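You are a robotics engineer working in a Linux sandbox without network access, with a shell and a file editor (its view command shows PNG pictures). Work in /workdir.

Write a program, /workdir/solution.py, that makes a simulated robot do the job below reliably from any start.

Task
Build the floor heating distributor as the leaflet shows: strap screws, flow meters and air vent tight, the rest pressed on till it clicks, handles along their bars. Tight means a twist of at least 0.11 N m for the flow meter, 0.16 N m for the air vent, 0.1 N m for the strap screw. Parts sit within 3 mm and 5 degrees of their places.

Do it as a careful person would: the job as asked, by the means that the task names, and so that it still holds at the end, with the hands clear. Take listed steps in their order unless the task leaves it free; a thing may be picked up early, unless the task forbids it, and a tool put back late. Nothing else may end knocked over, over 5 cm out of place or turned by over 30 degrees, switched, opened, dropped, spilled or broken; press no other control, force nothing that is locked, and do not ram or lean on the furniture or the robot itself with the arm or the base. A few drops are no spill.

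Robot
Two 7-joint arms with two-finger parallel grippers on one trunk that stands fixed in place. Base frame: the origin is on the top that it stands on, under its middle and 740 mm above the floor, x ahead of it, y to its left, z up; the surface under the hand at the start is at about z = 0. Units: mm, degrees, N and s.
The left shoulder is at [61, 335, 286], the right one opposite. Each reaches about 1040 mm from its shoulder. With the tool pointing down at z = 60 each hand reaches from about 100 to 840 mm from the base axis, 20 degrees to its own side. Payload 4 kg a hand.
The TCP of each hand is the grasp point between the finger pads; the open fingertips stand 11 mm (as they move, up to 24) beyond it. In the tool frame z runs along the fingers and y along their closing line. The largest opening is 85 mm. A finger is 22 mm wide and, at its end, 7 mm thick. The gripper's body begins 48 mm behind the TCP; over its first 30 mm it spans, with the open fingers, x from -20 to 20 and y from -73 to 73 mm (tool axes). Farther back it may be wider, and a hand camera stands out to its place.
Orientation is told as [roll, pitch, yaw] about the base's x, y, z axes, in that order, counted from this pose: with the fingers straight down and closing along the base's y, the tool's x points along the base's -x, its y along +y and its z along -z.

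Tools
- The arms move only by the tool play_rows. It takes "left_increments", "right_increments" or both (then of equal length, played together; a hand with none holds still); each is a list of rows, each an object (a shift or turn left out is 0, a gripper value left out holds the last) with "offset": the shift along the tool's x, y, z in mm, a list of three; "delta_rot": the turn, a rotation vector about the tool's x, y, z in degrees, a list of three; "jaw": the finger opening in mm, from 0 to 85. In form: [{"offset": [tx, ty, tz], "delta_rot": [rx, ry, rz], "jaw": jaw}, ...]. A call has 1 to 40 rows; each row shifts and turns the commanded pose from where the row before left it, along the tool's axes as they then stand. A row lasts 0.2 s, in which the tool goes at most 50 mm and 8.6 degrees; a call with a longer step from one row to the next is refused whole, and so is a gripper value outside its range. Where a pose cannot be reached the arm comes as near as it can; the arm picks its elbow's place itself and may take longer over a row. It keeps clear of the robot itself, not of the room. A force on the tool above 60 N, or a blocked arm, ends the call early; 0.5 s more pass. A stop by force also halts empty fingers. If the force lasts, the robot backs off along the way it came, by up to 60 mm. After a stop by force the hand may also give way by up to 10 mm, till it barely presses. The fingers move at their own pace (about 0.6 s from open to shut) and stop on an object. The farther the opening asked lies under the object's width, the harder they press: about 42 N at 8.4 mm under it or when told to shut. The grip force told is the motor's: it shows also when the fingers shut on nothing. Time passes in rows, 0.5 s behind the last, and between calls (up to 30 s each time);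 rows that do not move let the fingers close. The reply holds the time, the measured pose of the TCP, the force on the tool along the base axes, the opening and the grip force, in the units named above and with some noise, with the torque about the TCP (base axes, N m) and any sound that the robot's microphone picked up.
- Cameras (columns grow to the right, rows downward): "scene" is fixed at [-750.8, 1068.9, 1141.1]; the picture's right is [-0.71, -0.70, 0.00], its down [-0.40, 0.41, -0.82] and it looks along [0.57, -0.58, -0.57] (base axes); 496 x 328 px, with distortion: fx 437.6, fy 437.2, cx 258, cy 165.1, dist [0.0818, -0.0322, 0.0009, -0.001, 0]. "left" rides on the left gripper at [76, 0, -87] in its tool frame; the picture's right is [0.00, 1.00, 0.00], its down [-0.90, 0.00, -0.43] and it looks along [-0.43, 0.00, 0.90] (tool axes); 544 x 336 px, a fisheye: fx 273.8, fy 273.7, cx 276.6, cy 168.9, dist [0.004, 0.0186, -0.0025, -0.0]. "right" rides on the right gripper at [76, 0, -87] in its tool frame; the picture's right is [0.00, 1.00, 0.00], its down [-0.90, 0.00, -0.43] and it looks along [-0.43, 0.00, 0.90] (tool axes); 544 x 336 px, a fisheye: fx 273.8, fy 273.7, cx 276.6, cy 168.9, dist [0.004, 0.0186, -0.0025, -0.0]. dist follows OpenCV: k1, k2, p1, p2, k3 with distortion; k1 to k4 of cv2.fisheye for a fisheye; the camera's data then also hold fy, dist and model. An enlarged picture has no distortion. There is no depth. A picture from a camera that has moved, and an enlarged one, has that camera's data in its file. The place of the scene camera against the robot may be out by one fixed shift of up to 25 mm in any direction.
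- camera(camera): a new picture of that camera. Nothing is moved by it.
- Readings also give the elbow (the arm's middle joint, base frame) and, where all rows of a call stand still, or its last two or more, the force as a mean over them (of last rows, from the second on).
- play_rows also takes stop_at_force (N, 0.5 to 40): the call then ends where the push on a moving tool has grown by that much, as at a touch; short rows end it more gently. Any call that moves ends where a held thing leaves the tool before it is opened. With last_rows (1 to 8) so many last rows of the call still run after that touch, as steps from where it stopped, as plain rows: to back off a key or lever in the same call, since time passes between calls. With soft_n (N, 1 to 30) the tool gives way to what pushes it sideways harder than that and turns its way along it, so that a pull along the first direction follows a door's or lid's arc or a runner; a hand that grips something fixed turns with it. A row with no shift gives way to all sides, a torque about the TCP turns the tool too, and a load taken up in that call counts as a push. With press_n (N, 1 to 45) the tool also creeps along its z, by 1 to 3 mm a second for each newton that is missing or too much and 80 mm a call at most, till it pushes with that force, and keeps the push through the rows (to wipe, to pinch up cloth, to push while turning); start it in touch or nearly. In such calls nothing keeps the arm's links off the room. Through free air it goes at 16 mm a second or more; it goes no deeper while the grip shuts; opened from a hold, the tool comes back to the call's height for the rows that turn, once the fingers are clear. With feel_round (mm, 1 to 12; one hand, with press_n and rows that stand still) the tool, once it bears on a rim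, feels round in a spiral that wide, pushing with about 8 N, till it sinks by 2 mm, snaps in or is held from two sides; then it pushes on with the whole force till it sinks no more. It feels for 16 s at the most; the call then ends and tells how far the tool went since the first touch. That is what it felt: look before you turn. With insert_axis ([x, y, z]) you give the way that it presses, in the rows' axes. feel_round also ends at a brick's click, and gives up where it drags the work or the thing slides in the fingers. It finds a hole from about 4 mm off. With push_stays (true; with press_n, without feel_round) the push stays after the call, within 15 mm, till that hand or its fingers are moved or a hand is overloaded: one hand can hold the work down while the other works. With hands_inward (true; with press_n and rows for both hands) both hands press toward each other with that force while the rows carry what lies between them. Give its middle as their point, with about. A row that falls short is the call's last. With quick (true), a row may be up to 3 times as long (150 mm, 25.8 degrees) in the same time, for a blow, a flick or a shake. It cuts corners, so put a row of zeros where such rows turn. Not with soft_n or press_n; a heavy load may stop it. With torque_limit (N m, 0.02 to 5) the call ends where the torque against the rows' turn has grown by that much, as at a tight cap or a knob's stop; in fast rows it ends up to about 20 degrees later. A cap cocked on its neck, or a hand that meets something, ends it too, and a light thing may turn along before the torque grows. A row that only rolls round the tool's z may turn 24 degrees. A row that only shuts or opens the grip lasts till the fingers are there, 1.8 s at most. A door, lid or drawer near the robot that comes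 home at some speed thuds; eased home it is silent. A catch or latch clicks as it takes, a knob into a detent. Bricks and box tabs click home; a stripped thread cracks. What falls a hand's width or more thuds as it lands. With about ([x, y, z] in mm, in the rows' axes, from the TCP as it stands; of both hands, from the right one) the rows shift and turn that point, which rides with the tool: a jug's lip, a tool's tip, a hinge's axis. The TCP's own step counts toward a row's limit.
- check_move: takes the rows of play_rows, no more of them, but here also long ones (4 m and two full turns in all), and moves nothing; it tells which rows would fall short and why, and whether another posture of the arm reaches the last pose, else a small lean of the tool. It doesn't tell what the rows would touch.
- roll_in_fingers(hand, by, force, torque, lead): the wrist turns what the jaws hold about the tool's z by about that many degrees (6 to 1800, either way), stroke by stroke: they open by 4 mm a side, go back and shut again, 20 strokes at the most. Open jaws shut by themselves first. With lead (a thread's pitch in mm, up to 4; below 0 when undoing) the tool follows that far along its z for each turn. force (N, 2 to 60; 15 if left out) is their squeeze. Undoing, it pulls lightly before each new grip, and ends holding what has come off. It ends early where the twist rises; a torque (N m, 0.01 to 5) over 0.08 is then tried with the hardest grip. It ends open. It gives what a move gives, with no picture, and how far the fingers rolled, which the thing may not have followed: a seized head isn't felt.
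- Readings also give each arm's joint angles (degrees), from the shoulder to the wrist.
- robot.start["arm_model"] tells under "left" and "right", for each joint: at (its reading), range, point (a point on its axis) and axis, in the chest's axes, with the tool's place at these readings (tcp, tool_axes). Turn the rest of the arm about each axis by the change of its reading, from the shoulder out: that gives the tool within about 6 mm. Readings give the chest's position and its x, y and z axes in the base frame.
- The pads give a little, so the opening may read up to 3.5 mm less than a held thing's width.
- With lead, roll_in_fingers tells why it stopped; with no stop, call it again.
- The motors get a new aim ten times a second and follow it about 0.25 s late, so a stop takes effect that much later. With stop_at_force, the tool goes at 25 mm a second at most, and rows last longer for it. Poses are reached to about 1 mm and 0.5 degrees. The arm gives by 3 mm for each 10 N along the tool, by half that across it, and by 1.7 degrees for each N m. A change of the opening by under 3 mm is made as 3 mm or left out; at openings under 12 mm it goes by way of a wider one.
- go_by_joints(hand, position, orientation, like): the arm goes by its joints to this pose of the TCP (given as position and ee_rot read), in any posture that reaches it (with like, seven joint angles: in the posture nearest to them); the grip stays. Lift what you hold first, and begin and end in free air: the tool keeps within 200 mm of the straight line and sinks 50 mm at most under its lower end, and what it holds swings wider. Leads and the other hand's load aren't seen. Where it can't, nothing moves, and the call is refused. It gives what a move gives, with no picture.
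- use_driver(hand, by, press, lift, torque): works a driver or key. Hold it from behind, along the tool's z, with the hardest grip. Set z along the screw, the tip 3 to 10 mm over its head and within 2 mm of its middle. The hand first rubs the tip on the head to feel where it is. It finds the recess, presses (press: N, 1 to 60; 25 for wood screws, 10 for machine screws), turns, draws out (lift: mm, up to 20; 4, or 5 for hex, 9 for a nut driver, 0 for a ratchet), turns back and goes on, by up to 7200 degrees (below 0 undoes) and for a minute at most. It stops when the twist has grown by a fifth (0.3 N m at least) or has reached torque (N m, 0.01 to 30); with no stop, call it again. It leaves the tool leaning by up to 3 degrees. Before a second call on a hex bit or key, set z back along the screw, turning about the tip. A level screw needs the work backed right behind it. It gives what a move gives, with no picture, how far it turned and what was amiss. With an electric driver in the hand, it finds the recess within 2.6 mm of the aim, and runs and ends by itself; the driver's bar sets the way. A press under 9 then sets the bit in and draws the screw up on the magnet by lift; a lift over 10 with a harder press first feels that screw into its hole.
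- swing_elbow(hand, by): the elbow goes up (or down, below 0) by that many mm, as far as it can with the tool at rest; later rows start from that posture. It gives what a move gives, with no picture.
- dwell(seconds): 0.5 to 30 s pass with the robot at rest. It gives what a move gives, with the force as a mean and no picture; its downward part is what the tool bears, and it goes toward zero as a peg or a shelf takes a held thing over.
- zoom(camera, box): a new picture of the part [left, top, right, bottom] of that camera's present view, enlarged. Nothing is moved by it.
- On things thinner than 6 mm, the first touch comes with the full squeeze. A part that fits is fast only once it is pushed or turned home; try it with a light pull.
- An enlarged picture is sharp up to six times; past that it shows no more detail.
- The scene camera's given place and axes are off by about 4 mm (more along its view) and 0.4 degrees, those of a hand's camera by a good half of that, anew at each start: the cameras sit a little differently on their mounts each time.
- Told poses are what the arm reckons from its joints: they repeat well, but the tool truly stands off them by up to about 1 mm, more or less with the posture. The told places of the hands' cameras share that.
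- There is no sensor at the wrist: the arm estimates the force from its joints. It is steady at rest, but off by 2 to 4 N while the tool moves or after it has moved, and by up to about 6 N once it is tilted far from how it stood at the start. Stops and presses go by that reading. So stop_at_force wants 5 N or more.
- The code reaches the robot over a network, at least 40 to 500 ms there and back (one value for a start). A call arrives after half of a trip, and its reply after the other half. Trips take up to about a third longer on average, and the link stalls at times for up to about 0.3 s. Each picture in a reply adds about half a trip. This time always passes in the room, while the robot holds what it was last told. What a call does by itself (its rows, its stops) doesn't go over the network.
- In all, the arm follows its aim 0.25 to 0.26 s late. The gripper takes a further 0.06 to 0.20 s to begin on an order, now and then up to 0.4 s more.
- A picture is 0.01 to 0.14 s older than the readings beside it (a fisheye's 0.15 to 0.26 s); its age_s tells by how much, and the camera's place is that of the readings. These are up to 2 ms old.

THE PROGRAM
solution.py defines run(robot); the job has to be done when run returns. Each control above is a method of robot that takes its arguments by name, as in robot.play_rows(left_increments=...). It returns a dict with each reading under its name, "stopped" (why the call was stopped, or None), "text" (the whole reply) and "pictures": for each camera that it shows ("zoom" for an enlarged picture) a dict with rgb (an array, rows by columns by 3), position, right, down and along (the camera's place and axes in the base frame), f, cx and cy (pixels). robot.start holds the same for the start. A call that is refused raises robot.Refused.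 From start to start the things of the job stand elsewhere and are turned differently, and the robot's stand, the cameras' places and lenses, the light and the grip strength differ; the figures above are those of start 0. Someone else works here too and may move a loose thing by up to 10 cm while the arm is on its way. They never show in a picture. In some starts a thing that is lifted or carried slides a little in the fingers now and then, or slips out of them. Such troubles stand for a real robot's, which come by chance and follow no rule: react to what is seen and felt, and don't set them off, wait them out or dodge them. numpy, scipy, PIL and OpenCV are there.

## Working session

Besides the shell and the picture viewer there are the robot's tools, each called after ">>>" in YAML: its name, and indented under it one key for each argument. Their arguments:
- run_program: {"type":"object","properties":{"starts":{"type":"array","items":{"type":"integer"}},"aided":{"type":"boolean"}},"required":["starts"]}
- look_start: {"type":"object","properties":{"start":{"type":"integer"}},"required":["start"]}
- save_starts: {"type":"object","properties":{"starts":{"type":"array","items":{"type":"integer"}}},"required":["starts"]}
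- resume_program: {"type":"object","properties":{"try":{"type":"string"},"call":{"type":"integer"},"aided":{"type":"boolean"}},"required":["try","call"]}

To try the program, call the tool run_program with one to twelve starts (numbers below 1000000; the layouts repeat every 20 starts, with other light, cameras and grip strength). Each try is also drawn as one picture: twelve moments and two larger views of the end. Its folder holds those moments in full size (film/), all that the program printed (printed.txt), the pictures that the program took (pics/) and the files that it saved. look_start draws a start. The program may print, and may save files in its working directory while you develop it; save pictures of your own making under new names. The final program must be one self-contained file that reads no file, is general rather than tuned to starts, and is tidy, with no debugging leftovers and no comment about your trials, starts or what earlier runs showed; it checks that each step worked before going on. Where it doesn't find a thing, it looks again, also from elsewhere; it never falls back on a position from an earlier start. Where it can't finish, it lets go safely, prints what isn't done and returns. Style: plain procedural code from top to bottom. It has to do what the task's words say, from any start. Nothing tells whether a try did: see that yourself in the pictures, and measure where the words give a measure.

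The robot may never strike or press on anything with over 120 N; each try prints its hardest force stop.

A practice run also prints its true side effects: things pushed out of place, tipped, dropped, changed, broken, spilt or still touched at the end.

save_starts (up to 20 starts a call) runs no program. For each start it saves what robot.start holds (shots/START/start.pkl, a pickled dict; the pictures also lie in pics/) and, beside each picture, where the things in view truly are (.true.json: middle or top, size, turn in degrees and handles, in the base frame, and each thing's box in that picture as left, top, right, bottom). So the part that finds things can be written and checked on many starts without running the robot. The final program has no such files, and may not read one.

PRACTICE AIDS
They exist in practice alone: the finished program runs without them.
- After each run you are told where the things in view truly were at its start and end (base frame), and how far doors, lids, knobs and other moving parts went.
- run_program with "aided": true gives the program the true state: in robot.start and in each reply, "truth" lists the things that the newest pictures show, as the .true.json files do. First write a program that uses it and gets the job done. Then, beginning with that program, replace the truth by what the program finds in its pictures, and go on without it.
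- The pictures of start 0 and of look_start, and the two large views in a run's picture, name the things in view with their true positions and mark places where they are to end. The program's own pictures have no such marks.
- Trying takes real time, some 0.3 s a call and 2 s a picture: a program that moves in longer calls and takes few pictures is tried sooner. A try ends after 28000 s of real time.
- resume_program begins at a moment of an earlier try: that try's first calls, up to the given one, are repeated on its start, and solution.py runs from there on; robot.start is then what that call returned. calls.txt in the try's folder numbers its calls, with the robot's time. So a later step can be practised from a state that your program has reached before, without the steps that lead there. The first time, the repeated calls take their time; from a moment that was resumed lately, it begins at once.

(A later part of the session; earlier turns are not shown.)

```bash
cd /workdir; cat src/f_survey.py src/g_plan.py
```

```text
# ---------------------------------------------------------------- getting to know the table

def nearer_hand(point):
    return 'left' if point[1] > 0 else 'right'


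def use(hand):
    """Gets the other arm out of the way."""
    park(OTHER[hand])
    return hand


def find_plate():
    """Looks from more and more places till the plate is seen clearly."""
    views, found = [], []
    for x, y in ((330, 110), (250, 330), (450, 330)):
        for hand in HANDS:
            views += filter(None, [look_at(use(hand), np.array([x, SIDE[hand] * y, 10]), 620)])
        found += identify(views, {'plate': 1}, least=0.33) if views else []
        if any(plate['score'] > 0.47 for plate in found):
            break
    if not found:
        raise Trouble('no plate was found')
    plate = max(found, key=lambda thing: thing['score'])
    return {**plate, 'pose': plate['pose'] @ turn(Z, 180 * (plate['pose'][0, 0] < 0))}


def calibrate_at(hand, plate):
    """Looks at the brackets from many sides, to learn how the camera sits."""
    views = []
    for side, distance, tilt, aside in ((1, 230, 0, 0), (1, 230, 25, 80), (-1, 260, -20, 60), (0, 450, 0, 120),
                                        (1, 230, 0, 160), (0, 450, 15, -60), (-1, 260, 20, -45), (1, 230, -25, -100)):
        point = apply(plate['pose'], [0, 92 * side * SIDE[hand], 55])
        views += filter(None, [look_at(hand, point, 0.85 * distance, distance, (tilt, 0, 20, -20),
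                                       aside + np.array([0, 20, -20, 40, -40]))])
    keep_views('cal_' + hand, views)  #dev
    score = calibrate(hand, views, plate)
    log('cal', hand, len(views), STATE['mount'][hand][:3, 3].round(2), rotvec(STATE['mount'][hand]).round(2), round(score, 2), plate['pose'][:3, 3].round(1))  #dev
    if len(views) < 4 or score < 0.3:
        STATE['mount'][hand] = np.eye(4)


def tour(hand, staggered=False):
    """Close and wide views of a hand's half of the table."""
    close, wide, back = [], [], 95 * staggered
    for row, y in enumerate(np.array([95, 285, 475, 665]) - back):
        for x in (np.array([60, 250, 440, 630]) + back)[::(-1) ** row]:
            point = np.array([x, SIDE[hand] * y, 10.0])
            if on_table(point, -70) and (view := look_at(hand, point, 270, turns=TURNS + 70 * staggered)):
                close.append(view)
                if 150 < x < 540 and y < 500:
                    wide.append(snap(hand, point, 600))
    return close, wide


def survey():
    """Finds the plate, the parts, and all else that stands on the table."""
    plate = find_plate()
    STATE['things'].append(plate)
    close, wide = [], []
    for hand in HANDS[::-1]:
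        calibrate_at(use(hand), plate)
        for views, more in zip((close, wide), tour(hand)):
            views += more
    keep_views('small', close); keep_views('wide', wide)  #dev
    STATE['things'] = [plate, find_leaflet(wide, plate['pose']), *find_cradles(wide, plate['pose'])]
    middling = ('flow meter', 'actuator', 'air vent', 'thermometer', 'red handle', 'blue handle', 'lock ring', 'block')
    for views, kinds, rests, least in ((wide, ('flow bar', 'return bar', 'driver'), 3, 0.45), (close, ('strap',), 1, 0.45),
                                       (close, middling, 1, 0.42), (close, ('screw', 'cap'), 1, 0.38)):
        STATE['things'] += identify(views, {kind: COUNTS.get(kind, 1) for kind in kinds}, standing(), rests, least)
    log('survey', *[f"{t['kind']}{middle_of(t).round().astype(int).tolist()}{t.get('score', 0):.2f}".replace(' ', '') for t in STATE['things']])  #dev
    return plate


def sweeps(kind, near):
    """Sets of views in which to seek a part: first from two sides round where it was, then of the whole table."""
    if near is not None:
        hand, views = nearer_hand(near), []
        for each, aside in ((hand, 0), (hand, 100), (OTHER[hand], 0)):
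            if len(views) < 2:
                turns = TURNS + aside + 70 * STATE['troubles']
                views += filter(None, [look_at(use(each), near, 260 + LENGTHS[kind], 450, turns=turns)])
        yield views
    for staggered, hand in itertools.product((True, False), HANDS if near is None or near[1] > 0 else HANDS[::-1]):
        close, wide = tour(use(hand), staggered)
        yield wide if LENGTHS[kind] > 200 else close


def search(kind, near=None):
    """Finds one more part of a kind; a place where a close look has not borne it out counts less."""
    def merit(thing):
        return thing['score'] - 0.12 * sum(other == kind and np.linalg.norm((middle_of(thing) - place)[:2]) < 6
                                           for other, place in STATE['misses'])

    found = []
    for views in filter(None, sweeps(kind, near)):
        found += identify(views, {kind: 2}, standing(), least=0.42)
        keep_case('f', views, {'kind': kind, 'pose': shift(*(near if near is not None else Z))}) if len(views) < 3 else 0  #dev
        log('  sweep', kind, len(views), *[f"{middle_of(t).round().tolist()}{t['score']:.2f}" for t in found])  #dev
        if max(map(merit, found), default=0) > 0.48:
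            break
    if not found:
        raise Trouble(f'no {kind} was found')
    STATE['things'].append(max(found, key=merit))
    log('found', kind, middle_of(STATE['things'][-1]).round(), STATE['things'][-1]['pose'][2, :3].round(1), off_truth(STATE['things'][-1]))  #dev


def forget(part):
    """Takes a part off the map, to be sought where it was last."""
    STATE['things'] = [thing for thing in STATE['things'] if thing is not part]
    STATE['lost'].append((part['kind'], middle_of(part) * [1, 1, 0]))
    STATE['misses'].append(STATE['lost'][-1])


def other_poses(part):
    """A small part turned end for end; after a trouble, in all the ways in which it could be resting there."""
    kind, centre = part['kind'], SKINS[part['kind']].mean(0)
    place = shift(*apply(part['pose'], centre)) @ turn(Z, heading(part['pose'][:3, 0 if 'handle' in kind else 2]))
    rests, step = (RESTS[kind], 30) if STATE['troubles'] else (RESTS[kind][:1], 180)
    return [settled({'kind': kind, 'pose': place @ turn(Z, yaw) @ turned @ shift(*-centre)})
            for turned, period in rests for yaw in range(0, max(period, 1), step) if LENGTHS[kind] < 100]


def hole_shows(views, pose):
    """Above 0 if the views show a dark hole in the foot of a cap at this pose, below if they show none there."""
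    rings = np.array([[radius * turn(Z, yaw)[:3, 0] for yaw in range(0, 360, 20)] for radius in (1, 2.3, 3.5, 5.2)])
    total = 0
    for view in views:
        facing = -unit(apply(inverse(pose), view['pose'][:3, 3]))[2]
        if facing > 0.2 and in_sight(view, apply(pose, rings[2])).all():
            light = sample(colour_planes(view['rgb']), project(view, apply(pose, rings)))[..., 0]
            total += facing * (np.median(light[3]) - np.percentile(light[:3], 20) - 0.14)
    return total


def measure(part, views):
    """Fits a loose part to close views; says how surely the newest one that has it in sight shows it there."""
    kind, shape = part['kind'], SHAPES[part['kind']]
    keep_case('m', views, part)  #dev
    views = [behind(view, standing(but=part)) for view in views]
    fits = [fit(views, shape, guess, (0, 1, 5), (5, 3, 2, 1)) for guess in [part['pose']] + other_poses(part)]
    pose, edges = max(fits, key=lambda fitted: likeness(views, kind, *fitted) + 0.04 * (fitted is fits[0]))
    log('  SWITCH %.2f %.2f' % (likeness(views, kind, *fits[0]), likeness(views, kind, pose, edges))) if pose is not fits[0][0] else 0  #dev
    if len(views) > 1:
        pose, edges = lying(views, kind, pose)
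    if kind == 'cap':
        pose = max(pose, pose @ shift(z=15) @ turn(X, 180), key=lambda either: hole_shows(views, either))
    part['pose'] = pose
    sure = likeness([view for view in views if colour_score(view, kind, pose)[1] > 0.4][-1:] or views, kind, pose, edges)
    log('  measure', kind, middle_of(part).round(1), round(sure, 2), round(edges, 2), off_truth(part)); draw('m_' + kind, views[-1], [part])  #dev
    return sure


# ---------------------------------------------------------------- planning how to take a part to its seat

def bar_pinches(top):
    return [((x, 0, 0), Y, 34, 15, 'fit') for x in (-10, -45)] + [((0, 0, top / 2 - 19.6), Z, top + 39.2, 11, 'any')]


# Where a part can be pinched: the point between the pads, the closing line (None: any line across the axis), the
# width there, how far the fingertips go past the point, and the use: to fit the part, or with the pads' edge alone.
HANDLE_PINCHES = [((0, 0, 7), Y, 18, 5, 'fit'), ((-26, 0, 14), Y, 6, 5, 'edge'), ((0, 0, 14.7), X, 53, 4, 'any')]
PINCHES = {
    'flow bar': bar_pinches(26.5), 'return bar': bar_pinches(25),
    'strap': [((0, y, 12.8), X, 18, 2.2, 'fit' if abs(y) < 30 else 'any') for y in (-27, 27, -46, 46, -62, 62)] + [
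        ((0, y, 12.8), Z, 4, 6, 'any') for y in (0, -45, 45)],
    'screw': [((0, 0, 17.5), None, 10.5, 4.4, 'fit'), ((0, 0, -3), None, 5, 2, 'edge'), ((0, 0, 10), Z, 20, 4, 'any'),
              ((0, 0, 1), None, 5, 6, 'any')],
    'flow meter': [((0, 0, 45), None, 15, 15, 'fit'), ((0, 0, 8), None, 25, 10, 'any'), ((0, 0, 30), Z, 61, 8, 'any')],
    'lock ring': [((0, 0, 7.5), None, 29, 5.5, 'fit'), ((0, 0, 7.5), Z, 15, 8, 'any')],
    'actuator': [((0, 0, 35), None, 40, 7, 'fit'), ((0, 0, 12), None, 40, 12, 'any'), ((0, 0, 26), Z, 52, 8, 'any')],
    'thermometer': [((0, 0, 19), None, 40, 7, 'fit'), ((0, 0, 13), Z, 26.5, 8, 'any')],
    'air vent': [((0, 0, 35), None, 32, 8, 'fit'), ((0, 0, 11), None, 32, 12, 'any'), ((0, 0, 26), Z, 53, 8, 'any')],
    'cap': [((0, 0, 8), None, 14, 6, 'fit'), ((0, 0, 11), None, 14, 3, 'fit'), ((0, 0, -6), None, 14, 5, 'edge'),
            ((0, 0, 1), None, 14, 4, 'any')],
    'red handle': HANDLE_PINCHES, 'blue handle': HANDLE_PINCHES,
}
PITCHES = (0, 15, -15, 30, -30, 42, -42, 52, -52)
PAD = 11.0


def descent(hand, way):
    """A posture at the last of these poses from which the arm can come back along them to the first; or None."""
    if not 255 < np.linalg.norm(wrist_reach(hand, way[0])) < 715:
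        return None
    poses = [pose for high, low in zip(way[::-1], way[-2::-1]) for pose in between(high, low)]
    for joints in itertools.islice(postures(hand, way[-1]), 3):
        track = rehearse(hand, joints, poses)
        if track and all(arms_clear(hand, q, parked_balls(OTHER[hand]), 28) for q in (joints, track[-1])):
            return joints
    return None


def awkwardness(hand, tool):
    """Grows as the arm has to fold up or stretch out, and as the wrist has to twist."""
    reach = wrist_reach(hand, tool)
    twist = abs(wrap(heading(tool[:3, 0]) - heading(reach)))
    return (max(0, 300 - np.linalg.norm(reach)) / 30 + max(0, np.linalg.norm(reach) - 560) / 60
            + twist / 400 + max(0, twist - 130) / 20)


def pinch_poses(part):
    """Each way to pinch a part where it lies, and by how much the tool may be raised from there."""
    pose, axis = part['pose'], part['pose'][:3, 2]
    down = -axis if axis[2] > 0.94 else -Z
    for number, (point, line, width, depth, purpose) in enumerate(PINCHES[part['kind']]):
        if line is None and abs(axis[2]) > 0.9:
            lines = [unit(np.cross(axis, turn(Z, yaw)[:3, 0])) for yaw in range(0, 360, 15)]
        else:
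            lines = [s * (unit(np.cross(axis, Z)) if line is None else pose[:3, :3] @ line) for s in (1, -1)]
        inward = unit(middle_of(part) - apply(pose, point)) * (purpose == 'edge')
        for closing, pitch in itertools.product(lines, [0] if purpose == 'edge' else PITCHES):
            if line is Z and abs(closing[2]) < 0.25 and LENGTHS[part['kind']] < 100:
                closing = unit(closing * [1, 1, 0])
            if abs(closing[2]) < 0.72 and inward[2] > -0.6:
                tool = frame(apply(pose, point) + (PAD - depth) * Z, down - closing * (down @ closing), closing)
                tool = tool @ turn(Y, pitch) @ shift(z=PAD - fingertip(width))
                spare = max((PAD - min(depth - 1.5, 2.5)) / np.abs(tool[2, :3]).max() - (PAD - depth), 2)
                yield {'tool': tool, 'width': width, 'spare': spare, 'number': number, 'rough': False,
                       'cost': abs(pitch) / 12 + number / 10 + 3 * abs(closing[2]) + 2 * (inward @ tool[:3, 0] < 0),
                       'direct': purpose == 'fit' and angle_between(tool[:3, 2], -axis) < (16 if 'bar' in part['kind'] else 3)}


def rough_pinches(part):
    """Ways to take a part anyhow from above, which will do to get it out of a corner or a bad pose."""
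    kind, pose, middle = part['kind'], part['pose'], middle_of(part)
    points = apply(pose, SKINS[kind])
    if 'bar' in kind:
        tips = [shift(*apply(pose, [-25, 0, 0]) - 17 * Z) @ turn(Z, heading(pose[:3, 0]) + yaw) for yaw in (0, 180)]
        points, spare = apply(pose, SKINS[kind][np.abs(SKINS[kind][:, 0] + 25) < 9]), 5
    else:
        tips = [shift(*middle[:2], points[:, 2].min() + 1) @ turn(Z, yaw) @ shift(offset)
                for yaw in range(0, 360, 15) for offset in (0, 5, -5, 9, -9)]
        spare = middle[2] - points[:, 2].min() - 3
    for tip in tips:
        local = apply(inverse(tip), points)
        across = local[np.abs(local[:, 0]) < PAD, 1]
        width, aside = float(np.ptp(across).round()) if len(across) else 99, np.linalg.norm(tip[:2, 3] - middle[:2])
        for pitch in (0, 25, -25, 45, -45)[:(width < 70) * (5 if aside < 1 or 'bar' in kind else 1)]:
            edge = PAD * pitch / 45 * ('bar' not in kind)
            tool = tip @ shift(0, across.min() + np.ptp(across) / 2, (PAD - abs(edge)) * np.sin(np.radians(abs(pitch))))
            yield {'tool': tool @ DOWN @ turn(Y, pitch) @ shift(edge, 0, -fingertip(width)), 'width': width,
                   'spare': spare, 'number': -1, 'rough': True, 'direct': False,
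                   'cost': 8 + aside / 6 + width / 30 + abs(pitch) / 12}


def pinch_options(part, others):
    """The pinches for which the gripper has room; tight ones cost more."""
    own, heights, poses = height_map([part]), height_map(others), [*pinch_poses(part), *rough_pinches(part)]
    for margin, slack, cost in ((6, 9, 0), (3, 5, 1.5), (1, 2.5, 4)):
        around = widened(heights, margin)
        both, cramped = np.maximum(around, own), []
        for pinch in poses:
            opening = min(round(pinch['width'] + 2 * slack), 85)
            lack = 0.8 - min(gap(both, apply(pinch['tool'], gripper_skin(opening))),
                             gap(around, apply(pinch['tool'], gripper_skin(round(pinch['width'])))))
            if lack < pinch['spare']:
                yield {**pinch, 'tool': shift(z=max(lack, 0)) @ pinch['tool'], 'opening': opening,
                       'centred': inverse(pinch['tool']) @ part['pose'], 'cost': pinch['cost'] + cost + max(lack, 0) / 5}
            if lack > min(pinch['spare'], 2):
                cramped.append(pinch)
        poses = cramped


def place_of(seat):
    return seat['host']['part']['pose'] @ seat['local']


def plan_seating(hand, part, seat):
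    """The turn about the seat's axis at which this hand can best set the part on it; or None."""
    tilt = angle_between(part['grasp'][:3, 2], -Z)
    if tilt > (4 if part['kind'] == 'strap' else 17):
        return None
    if 'maps' not in seat:
        heights = height_map([thing for thing in standing() if thing.get('seat') or thing['kind'] not in COUNTS])
        seat['maps'] = [widened(heights, margin) for margin in (6, 0)]
    place = shift(z=SEATING[part['kind']][0] * (part['kind'] in TIGHT)) @ place_of(seat)
    tools = {spin: place @ turn(Z, spin) @ inverse(part['grasp']) for spin in range(0, 360, SPINS[part['kind']])}
    for heights, spin in itertools.product(seat['maps'], sorted(tools, key=lambda s: awkwardness(hand, tools[s]))):
        if (gap(heights, apply(tools[spin], gripper_skin(round(part['width'] + 8)))) > -2.5 * (tilt < 4)
                and descent(hand, [tools[spin], shift(z=80) @ tools[spin]]) is not None):
            return spin
    return None


def grippers_clear(giver_opening, taker_opening, relative):
    """Whether the taker can come to this pose in the giver's frame, and the giver back off, without touching."""
    for pose in [relative @ shift(z=-back) for back in (0, 15, 30, 60)] + [shift(z=back) @ relative for back in (20, 50)]:
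        points = apply(pose, gripper_skin(round(taker_opening)))
        for p in finger_shape(round(giver_opening)) + PALM:
            if ((points @ p['planes'][:, :3].T + p['planes'][:, 3]).max(1) < 1.0).any():
                return False
    return True


def meeting_spots(part):
    """Where the hands may meet, best first: low beside the plate, where a part that slips is found again."""
    plate = things_of('plate')[0]['pose']
    spots = [apply(plate, [x, side * y, 125]) for x in (10, 70) for y in (335, 395) for side in (1, -1)]
    spots.sort(key=lambda spot: np.linalg.norm(spot - middle_of(part)) + 2 * abs(spot[1]))
    return spots[:4] + [(340, 0, 240), (390, 0, 280)]


def meeting(giver, part, hold):
    """Where the giver's tool goes for a handover, and the postures of both arms; or None."""
    taker, relative, heights = OTHER[giver], part['grasp'] @ hold, airspace()
    apart = SIDE[giver] * (relative[:3, 2] - Z)
    up = -(relative[:3, 2] + Z) + 0.05 * X
    local = frame(apply(relative, [0, 0, 20]) / 2, up - unit(apart) * (up @ unit(apart)), apart)
    points = [apply(pose @ shift(z=-back), gripper_skin(85)) for pose in (np.eye(4), relative) for back in (0, 130)]
    points = np.concatenate(points + [apply(part['grasp'], SKINS[part['kind']])])
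    for spot, yaw in itertools.product(meeting_spots(part), (0, 25, -25)):
        tool = shift(*spot) @ turn(Z, yaw) @ inverse(local)
        far = tool @ relative @ shift(z=-130)
        if gap(heights, apply(tool, points)) < 8:
            continue
        first = next((q for q in itertools.islice(postures(giver, tool), 3)
                      if rehearse(giver, q, between(tool, tool @ shift(z=-130)))), None)
        second = next((q for q in itertools.islice(postures(taker, far), 3)
                       if rehearse(taker, q, between(far, tool @ relative))), None)
        if first is None or second is None:
            continue
        near = follow(taker, second, tool @ relative, 8)
        if (near is not None and arms_clear(taker, second, skeleton(giver, first), 30)
                and arms_clear(giver, first, parked_balls(taker), 28) and arms_clear(taker, near, parked_balls(giver), 28)):
            return tool, first, second
    return None


def plan_handover(giver, part, seat):
    """How the other hand can take the part along its axis so as to fit it; or None."""
    if angle_between(part['grasp'][:3, 2], -Z) < 70:
        return None
    for (point, line, width, depth, purpose), sign in itertools.product(PINCHES[part['kind']], (1, -1)):
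        closing = sign * (np.cross(Z, part['grasp'][1, :3] + 1e-3) if line is None else line)
        hold = frame(point + (fingertip(width) - depth) * Z, -Z, closing)
        if (purpose == 'fit'
                and all(grippers_clear(part['width'] + more, width + more, part['grasp'] @ hold) for more in (0, 12))
                and plan_seating(OTHER[giver], {**part, 'grasp': inverse(hold), 'width': width}, seat) is not None
                and (place := meeting(giver, part, hold))):
            return {'hold': hold, 'width': width, 'meeting': place}
    return None


def plan_pick(part, seat, others):
    """The best hand and pinch for a part: one that leads to its seat if there is any; or None."""
    options = [{**option, 'hand': hand} for option in pinch_options(part, others) for hand in HANDS]
    for option in options:
        option['cost'] += awkwardness(option['hand'], option['tool']) + sum(
            2 + 5 * (miss(tool, option['tool']) < 12) for hand, tool in part.get('tried', []) if hand == option['hand'])
    best, heights = None, airspace()
    for option in sorted(options, key=lambda o: o['cost']):
        if best and (seat is None or option['cost'] > best['cost'] + 4):
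            break
        hand, held = option['hand'], {**part, 'grasp': inverse(option['tool']) @ part['pose'], 'width': option['width']}
        leads_on = option['direct'] or angle_between(held['grasp'][:3, 2], -Z) >= 70 and not option['rough']
        ways = (way_out(heights, option['tool'], gripper_skin(option['opening']), spare) for spare in (0, 40))
        if (leads_on or not best) and all(descent(hand, way) is not None for way in ways):
            if seat and leads_on and (plan_seating(hand, held, seat) is not None if option['direct'] else plan_handover(hand, held, seat)):
                return {**option, 'leads on': True}
            best = best or {**option, 'leads on': False}
    return best


def plan_spot(hand, part):
    """A pose of the tool that lays the held part on a free spot, where both hands can reach it if that can be."""
    hanging = DOWN @ part['grasp']
    hanging, up = shift(*-hanging[:3, 3]) @ hanging, hanging[:3, :3] @ resting_up(part['kind'], part['up'], 3)
    heights, plate = widened(height_map(standing()), 22), things_of('plate')[0]['pose'][:2, 3]
    spots = np.array([spot for spot in itertools.product(range(120, 680, 20), range(-760, 760, 20)) if on_table(spot, 60)])
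    reaches = np.linalg.norm(spots[:, None] - [[60, 335], [60, -335]], axis=2)
    costs = (np.linalg.norm(spots - tool_of(hand)[:2, 3], axis=1) + 8 * np.maximum(290 - reaches, 0).sum(1)
             + 3 * np.maximum(reaches - 600, 0).sum(1) + 8 * np.maximum(60 - (np.abs(spots - plate) - [95, 170]).max(1), 0))
    costs += 300 * (widened(heights, 60)[tuple((spots - MAP_CORNER).T)] > 60)
    costs += sum(400 * (np.linalg.norm(spots - spot, axis=1) < 70) for spot in part.get('spots', []))
    points = gripper_skin(round(min(part['width'] + 10, 85)))
    for most in (54, 30, 0):
        turns = [rested(part['kind'], turn(Z, yaw) @ tipped(up, Z, most) @ hanging) for yaw in range(0, 360, 30)]
        if apply(turns[0] @ inverse(part['grasp']), points)[:, 2].min() < -3 and most:
            continue
        for spot in spots[np.argsort(costs)]:
            poses = [shift(*spot) @ pose for pose in turns]
            poses = [pose for pose in poses if gap(heights, apply(pose, SKINS[part['kind']][::3]) * [1, 1, 0]) == 0]
            for tool in sorted((pose @ inverse(part['grasp']) for pose in poses), key=lambda t: awkwardness(hand, t)):
                lack = 0.5 - gap(heights, apply(tool, points))
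                if lack < (12 if most else 40) and descent(hand, [tool, shift(z=110) @ tool]) is not None:
                    part.setdefault('spots', []).append(spot)
                    return shift(z=max(lack, 0)) @ tool
    raise Trouble(f'there is no free spot for the {part["kind"]}')
```

```bash
cd /workdir; cat src/h_handle.py
```

```text
# ---------------------------------------------------------------- picking up, handing over and putting down

def holder(part):
    return next((hand for hand in HANDS if STATE['held'][hand] is part), None)


def held_pose(hand):
    """Brings the pose of what a hand holds up to date."""
    part = STATE['held'][hand]
    part['pose'] = tool_of(hand) @ part['grasp']
    return part['pose']


def frame_size(part):
    return min(LENGTHS[part['kind']] * 1.15 + 50, 380)


def come_over(hand, low):
    """Travels to a pose straight above a low one, in a posture that can go down to it."""
    way = way_out(airspace(), low, load_skin(hand))
    posture = descent(hand, way)
    if posture is None:
        raise Trouble(f'the {hand} hand cannot reach there')
    travel(hand, way[-1], posture)
    for pose in way[-2:0:-1]:
        move(hand, pose, 10)


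def feel_way(hand, goal, force=6, gentle=14):
    """Goes straight to a pose, slowly at the end, and stops at a touch; returns how far it stayed off."""
    way = STATE['aim'][hand][:3, 3] - goal[:3, 3]
    poses, near = [goal], STATE['aim'][hand]
    if np.linalg.norm(way) > gentle:
        near = shift(*unit(way) * gentle) @ goal
        poses = between(STATE['aim'][hand], near, 5) + between(near, goal, 2.01) + poses
    else:
        poses = between(near, goal, 2.01) + poses
    play(hand, poses, stop_at_force=force)
    return (tool_of(hand)[:3, 3] - goal[:3, 3]) @ unit(way)


def grips(hand, width):
    return max(width - 4.5, 1.5) < opening_of(hand) < width + 3.5


def take(hand, part, width, rough=False):
    """Shuts the fingers on a part that lies between them."""
    set_jaws(hand, 0)
    width = min(opening_of(hand), width) if rough else width
    log('  grip', hand, opening_of(hand), 'of', width, quiet=True)  #dev
    if not grips(hand, width):
        opened = opening_of(hand)
        set_jaws(hand, max(opened, width) + 12)
        raise Trouble(f'the fingers shut to {opened:.0f} mm on the {part["kind"]}')
    STATE['held'] = {other: part if other == hand else None for other in HANDS}
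    part.update(grasp=inverse(tool_of(hand)) @ part['pose'], width=width, rough=rough, troubles=0)


def let_go(hand, more=10):
    part = STATE['held'][hand]
    held_pose(hand)
    set_jaws(hand, part['width'] + more)
    STATE['held'][hand] = None


def inspect(hand, part):
    """Close views of a loose part, to which it is fitted: one, or two from other sides once there has been trouble."""
    size, turns = frame_size(part), TURNS + 70 * STATE['troubles']
    set_jaws(hand, 85)
    sides = [((0, 15, -15, 30), turns), ((30, -30, 15, -15), turns + 100)][:1 + bool(STATE['troubles'])]
    views = [view for side in sides if (view := look_at(hand, middle_of(part), size, 170 + 0.6 * size, *side))]
    if views and measure(part, views) < 0.38:
        forget(part)
        raise Trouble(f'the {part["kind"]} is not where it was')
    return views


def hover(hand, part, pinch):
    """Brings the open fingers close over a part, and returns a view of it from there."""
    set_jaws(hand, pinch['opening'])
    come_over(hand, pinch['tool'])
    above = max(12 - gap(widened(height_map([part]), 30), apply(pinch['tool'], load_skin(hand))), 20)
    low = shift(z=above) @ pinch['tool']
    if tool_of(hand)[2, 3] > low[2, 3] + 25 and feel_way(hand, low, 8, 0) > 5:
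        raise Trouble(f'something is in the way to the {part["kind"]}')
    rest(hand, 1)
    return snap(hand, middle_of(part), frame_size(part))


def like_pinch(part, plan):
    """The pinch that stands for a planned one after the part has been measured anew."""
    options = [option for option in pinch_options(part, standing(but=part)) if option['number'] == plan['number']]
    pinch = min(options, key=lambda option: miss(option['tool'], plan['tool']) + option['cost'] / 10, default=None)
    if pinch is None or miss(pinch['tool'], plan['tool']) > 12:
        part['tried'].pop()
        raise Trouble(f'the {part["kind"]} lies otherwise than thought')
    return pinch


def feel_height(hand, part, pinch, views):
    """Touches a long part with the shut fingers, since pictures tell its height poorly."""
    tool = shift(z=-gap(height_map([part]), apply(pinch['tool'], gripper_skin(0)))) @ pinch['tool']
    clear = shift(z=max(tool_of(hand)[2, 3] - tool[2, 3], 14)) @ tool
    move(hand, clear, jaw=0)
    higher = feel_way(hand, shift(z=-13) @ tool, 5, 22) - 13
    move(hand, clear)
    log('  height', part['kind'], round(higher, 1), quiet=True)  #dev
    if part['kind'] == 'strap' and part['pose'][2, 2] > 0.9 and -12 < higher < -8.5 and middle_of(part)[2] < 14:
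        part['pose'] = settled({**part, 'pose': part['pose'] @ shift(z=14.9) @ turn(Y, 180)})
    if higher < -8.5:
        raise Trouble(f'the {part["kind"]} was not felt')
    part['pose'] = shift(z=higher) @ part['pose']
    if abs(higher) > 1.5:
        views = [behind(view, standing(but=part)) for view in views]
        part['pose'] = fit(views, SHAPES[part['kind']], part['pose'], (0, 1, 5), (4, 2, 1))[0]


def pick(part, seat):
    """Looks closely at a loose part and picks it up."""
    if len(part.setdefault('tried', [])) > 4:
        forget(part)
        raise Trouble(f'the {part["kind"]} could not be taken')
    plan = plan_pick(part, seat, standing(but=part))
    views = inspect(use(plan['hand'] if plan else nearer_hand(middle_of(part))), part)
    plan = plan_pick(part, seat, standing(but=part))
    if plan is None:
        raise Trouble(f'there is no room to take the {part["kind"]}')
    hand = use(plan['hand'])
    log('pick', part['kind'], hand, middle_of(part).round(), 'cost %.1f' % plan['cost'], 'tilt %.0f' % angle_between(plan['tool'][:3, 2], -Z), plan['leads on'], plan['number'])  #dev
    part['tried'].append((hand, plan['tool']))
    views.append(hover(hand, part, plan))
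    if measure(part, views) < 0.33:
        raise Trouble(f'the {part["kind"]} has moved')
    pinch = like_pinch(part, plan)
    if LENGTHS[part['kind']] > 100 and pinch['direct'] or part['kind'] == 'strap' and part['pose'][2, 2] > 0.9:
        feel_height(hand, part, pinch, views)
        pinch = like_pinch(part, plan)
    move(hand, shift(z=tool_of(hand)[2, 3] - pinch['tool'][2, 3]) @ pinch['tool'], jaw=pinch['opening'], within=1)
    if (left := feel_way(hand, pinch['tool'], 8)) > 2:
        raise Trouble(f'the fingers met something {left:.0f} mm over the {part["kind"]}')
    part['up'] = part['pose'][2, :3].copy()
    take(hand, part, pinch['width'], pinch['rough'])
    part['grasp'] = centred(pinch['centred'], part['grasp'])
    if 'bar' in part['kind'] and part['width'] < pinch['width'] - 4:
        part['grasp'] = squared(part['grasp'])
    lift(hand)
    part['tried'].pop()


def lift(hand):
    """Lifts a part that has just been pinched, and sets it down again unless it is held well."""
    part, low = STATE['held'][hand], STATE['aim'][hand]
    lay, stopped = part['pose'], play(hand, between(low, shift(z=20) @ low, 4))['stopped']
    stopped = inject(hand) or stopped  #dev
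    if not stopped and (grips(hand, part['width']) if part['rough'] else check_hold(hand)):
        return
    if still_holds(hand):
        feel_way(hand, low, 5)
        let_go(hand)
    STATE['held'][hand], part['pose'] = None, lay
    raise Trouble(f'the {part["kind"]} has slipped')


def still_holds(hand):
    """Whether anything is left between the fingers when they shut again."""
    rest(hand, 4, jaw=0)
    return opening_of(hand) > max(0.2 * STATE['held'][hand]['width'], 1.5)


def centred(planned, found):
    """The fingers bring a part to their middle and in line; along the pads it stays as it was found."""
    return shift(*(found - planned)[:3, 3] * [1, 0, 1]) @ planned


def squared(grasp):
    """A bar that is pinched by two edges turns till its faces lie on the pads."""
    across = grasp[1, :3]
    return grasp @ tipped(max((Y, -Y, Z, -Z), key=lambda face: face @ across), across)


def see_hold(hand, camera):
    """A picture of what a hand holds, taken by either hand's camera."""
    part = STATE['held'][hand]
    held_pose(hand)
    return between_fingers(snap(camera, middle_of(part), frame_size(part)))


def shows_enough(view, part):
    """Whether the fingers leave enough of a part in sight to measure it."""
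    return len(edge_search(view, SHAPES[part['kind']], part['pose'], 1, 400)['points']) > 70


def check_hold(hand):
    """Measures how a hand holds its part; returns whether it is seen to be held much as it was."""
    part = STATE['held'][hand]
    rest(hand, 1)
    if not grips(hand, part['width']):
        return False
    view, shape, tool = see_hold(hand, hand), SHAPES[part['kind']], tool_of(hand)
    keep_case('h', [view], part, hand=hand)  #dev
    if not shows_enough(view, part):
        return True
    seen, edges = fit([view], shape, part['pose'], (0, 1, 2, 4), (4, 2, 1), tool, spread=(2, 3))
    motion = [seen @ inverse(part['pose'])]
    moved = np.abs(edge_slopes(view, edge_search(view, shape, part['pose'], 1, 100), motion)).max(initial=0)
    log('  hold', part['kind'], 'moved %.1f edges %.2f' % (moved, edges), 'w', opening_of(hand), change_of(part, seen, tool), off_truth(part)); draw('h_' + part['kind'], view, [part])  #dev
    if moved > 2.5 or edges < (0.3 if 'bar' in part['kind'] else 0.45):
        return remeasure_hold(hand, view)
    part['grasp'] = inverse(tool) @ fit([view], shape, part['pose'], (0, 1, 2), (2, 1), spread=(1.5, 3))[0]
    return True


def measure_hold(hand, views):
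    """Finds how a part lies between the pads from views by both cameras; returns whether it is still held well."""
    part, tool = STATE['held'][hand], tool_of(hand)
    keep_case('s', views, part, hand=hand)  #dev
    views = [view for view in views if shows_enough(view, part)] or views
    views = [{**view, 'slack': 0.6 if view['hand'] == hand else 1.3} for view in views]
    free = range(5) if part['kind'] == 'screw' and part['width'] > 8 else (0, 1, 2, 4)
    pinch = shift(z=fingertip(part['width']) - 7)
    slides = ((0, 0, 0), (6, 0, 0), (-6, 0, 0), (0, 0, 12), (0, 0, -12), (0, 6, 0), (0, -6, 0), (0, 14, 0), (0, 24, 0))
    guesses = [tool @ twisted(pinch, [x, 0, z, 0, tilt, 0]) @ part['grasp'] for x, z, tilt in slides]
    fits = [fit(views, SHAPES[part['kind']], guess, free, (5, 3, 2, 1), tool, spread=(2, 6)) for guess in guesses]
    pose, edges = max(fits, key=lambda fitted: fitted[1] + 0.04 * (fitted is fits[0]))
    log('  both', part['kind'], change_of(part, pose, tool), round(edges, 2), round(fits[0][1], 2), len(views), off_truth({**part, 'pose': pose})); [draw('s_' + part['kind'], v, [{**part, 'pose': pose}]) for v in views]  #dev
    slid = miss(inverse(pose) @ tool @ pinch, inverse(part['grasp']) @ pinch)
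    if edges > 0.28:
        part.update(pose=pose, grasp=inverse(tool) @ pose)
    return edges > 0.28 and slid < 8 and grips(hand, part['width'])


def remeasure_hold(hand, view):
    """Measures a hold with the other hand's camera as a second eye."""
    part = STATE['held'][hand]
    side = look_at(OTHER[hand], middle_of(part), frame_size(part) + 20, 280, (55, -55, 40, -40), TURNS[:5])
    well = measure_hold(hand, [view] + ([between_fingers(side)] if side else []))
    park(OTHER[hand])
    return well


def give_up_hold(part):
    """A part that has slid is laid down, to be taken anew."""
    part['rough'] = True
    raise Trouble(f'the {part["kind"]} has slid in the fingers')


def hand_over(giver, plan):
    """Passes a part to the other hand, which takes it along its axis."""
    taker, part, hold = OTHER[giver], STATE['held'][giver], plan['hold']
    tool, giver_posture, taker_posture = plan['meeting']
    log('handover', part['kind'], tool[:3, 3].round())  #dev
    park(taker)
    travel(giver, tool, giver_posture)
    set_jaws(taker, plan['width'] + 12)
    travel(taker, held_pose(giver) @ hold @ shift(z=-130), taker_posture)
    move(taker, part['pose'] @ hold @ shift(z=-42))
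    rest(taker, 1)
    views = [see_hold(giver, camera) for camera in (giver, taker)]
    if not (measure_hold(giver, views) and grippers_clear(part['width'], plan['width'], part['grasp'] @ hold)):
        give_up_hold(part)
    part['pose'] = fit(views[1:], SHAPES[part['kind']], part['pose'], (0, 1, 2), (2.5, 1.5), spread=(1, 1))[0]
    move(taker, part['pose'] @ hold @ shift(z=-42), within=1)
    if feel_way(taker, part['pose'] @ hold, 7, 8) > 2:
        raise Trouble(f'the {taker} hand met something at the handover')
    giver_width = part['width']
    take(taker, part, plan['width'])
    part.update(grasp=centred(inverse(hold), part['grasp']), up=Z)
    set_jaws(giver, giver_width + 12)
    move(giver, STATE['aim'][giver] @ shift(z=-50), 25, jaw=giver_width + 12)
    set_jaws(giver, 85)
    well = measure_hold(taker, [see_hold(taker, camera) for camera in HANDS])
    move(giver, STATE['aim'][giver] @ shift(z=-80), 25)
    park(giver)
    if not well:
        give_up_hold(part)


def put_aside(hand):
    """Lays what a hand holds on a free spot."""
    tool = plan_spot(use(hand), STATE['held'][hand])
    log('aside', STATE['held'][hand]['kind'], tool[:3, 3].round())  #dev
    come_over(hand, tool)
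    feel_way(hand, shift(z=-0.5) @ tool, 5)
    part = STATE['held'][hand]
    let_go(hand)
    part['pose'] = settled(part)
    back_out(hand, airspace())


def recover():
    """After a trouble: notes what has been lost, and gets the hands up and apart."""
    for hand in HANDS:
        part = STATE['held'][hand]
        if part and still_holds(hand):
            part['troubles'] += 1
            if not grips(hand, part['width']):
                part.update(width=opening_of(hand), rough=True)
        elif part:
            held_pose(hand)
            STATE['held'][hand] = None
            forget(part)
    if ball_gap(*(skeleton(hand, joints_of(hand)) for hand in HANDS)) < 30:
        for hand in HANDS:
            if not STATE['held'][hand]:
                move(hand, STATE['aim'][hand] @ shift(z=-130), 25)
    for hand in HANDS:
        back_out(hand, airspace())
```

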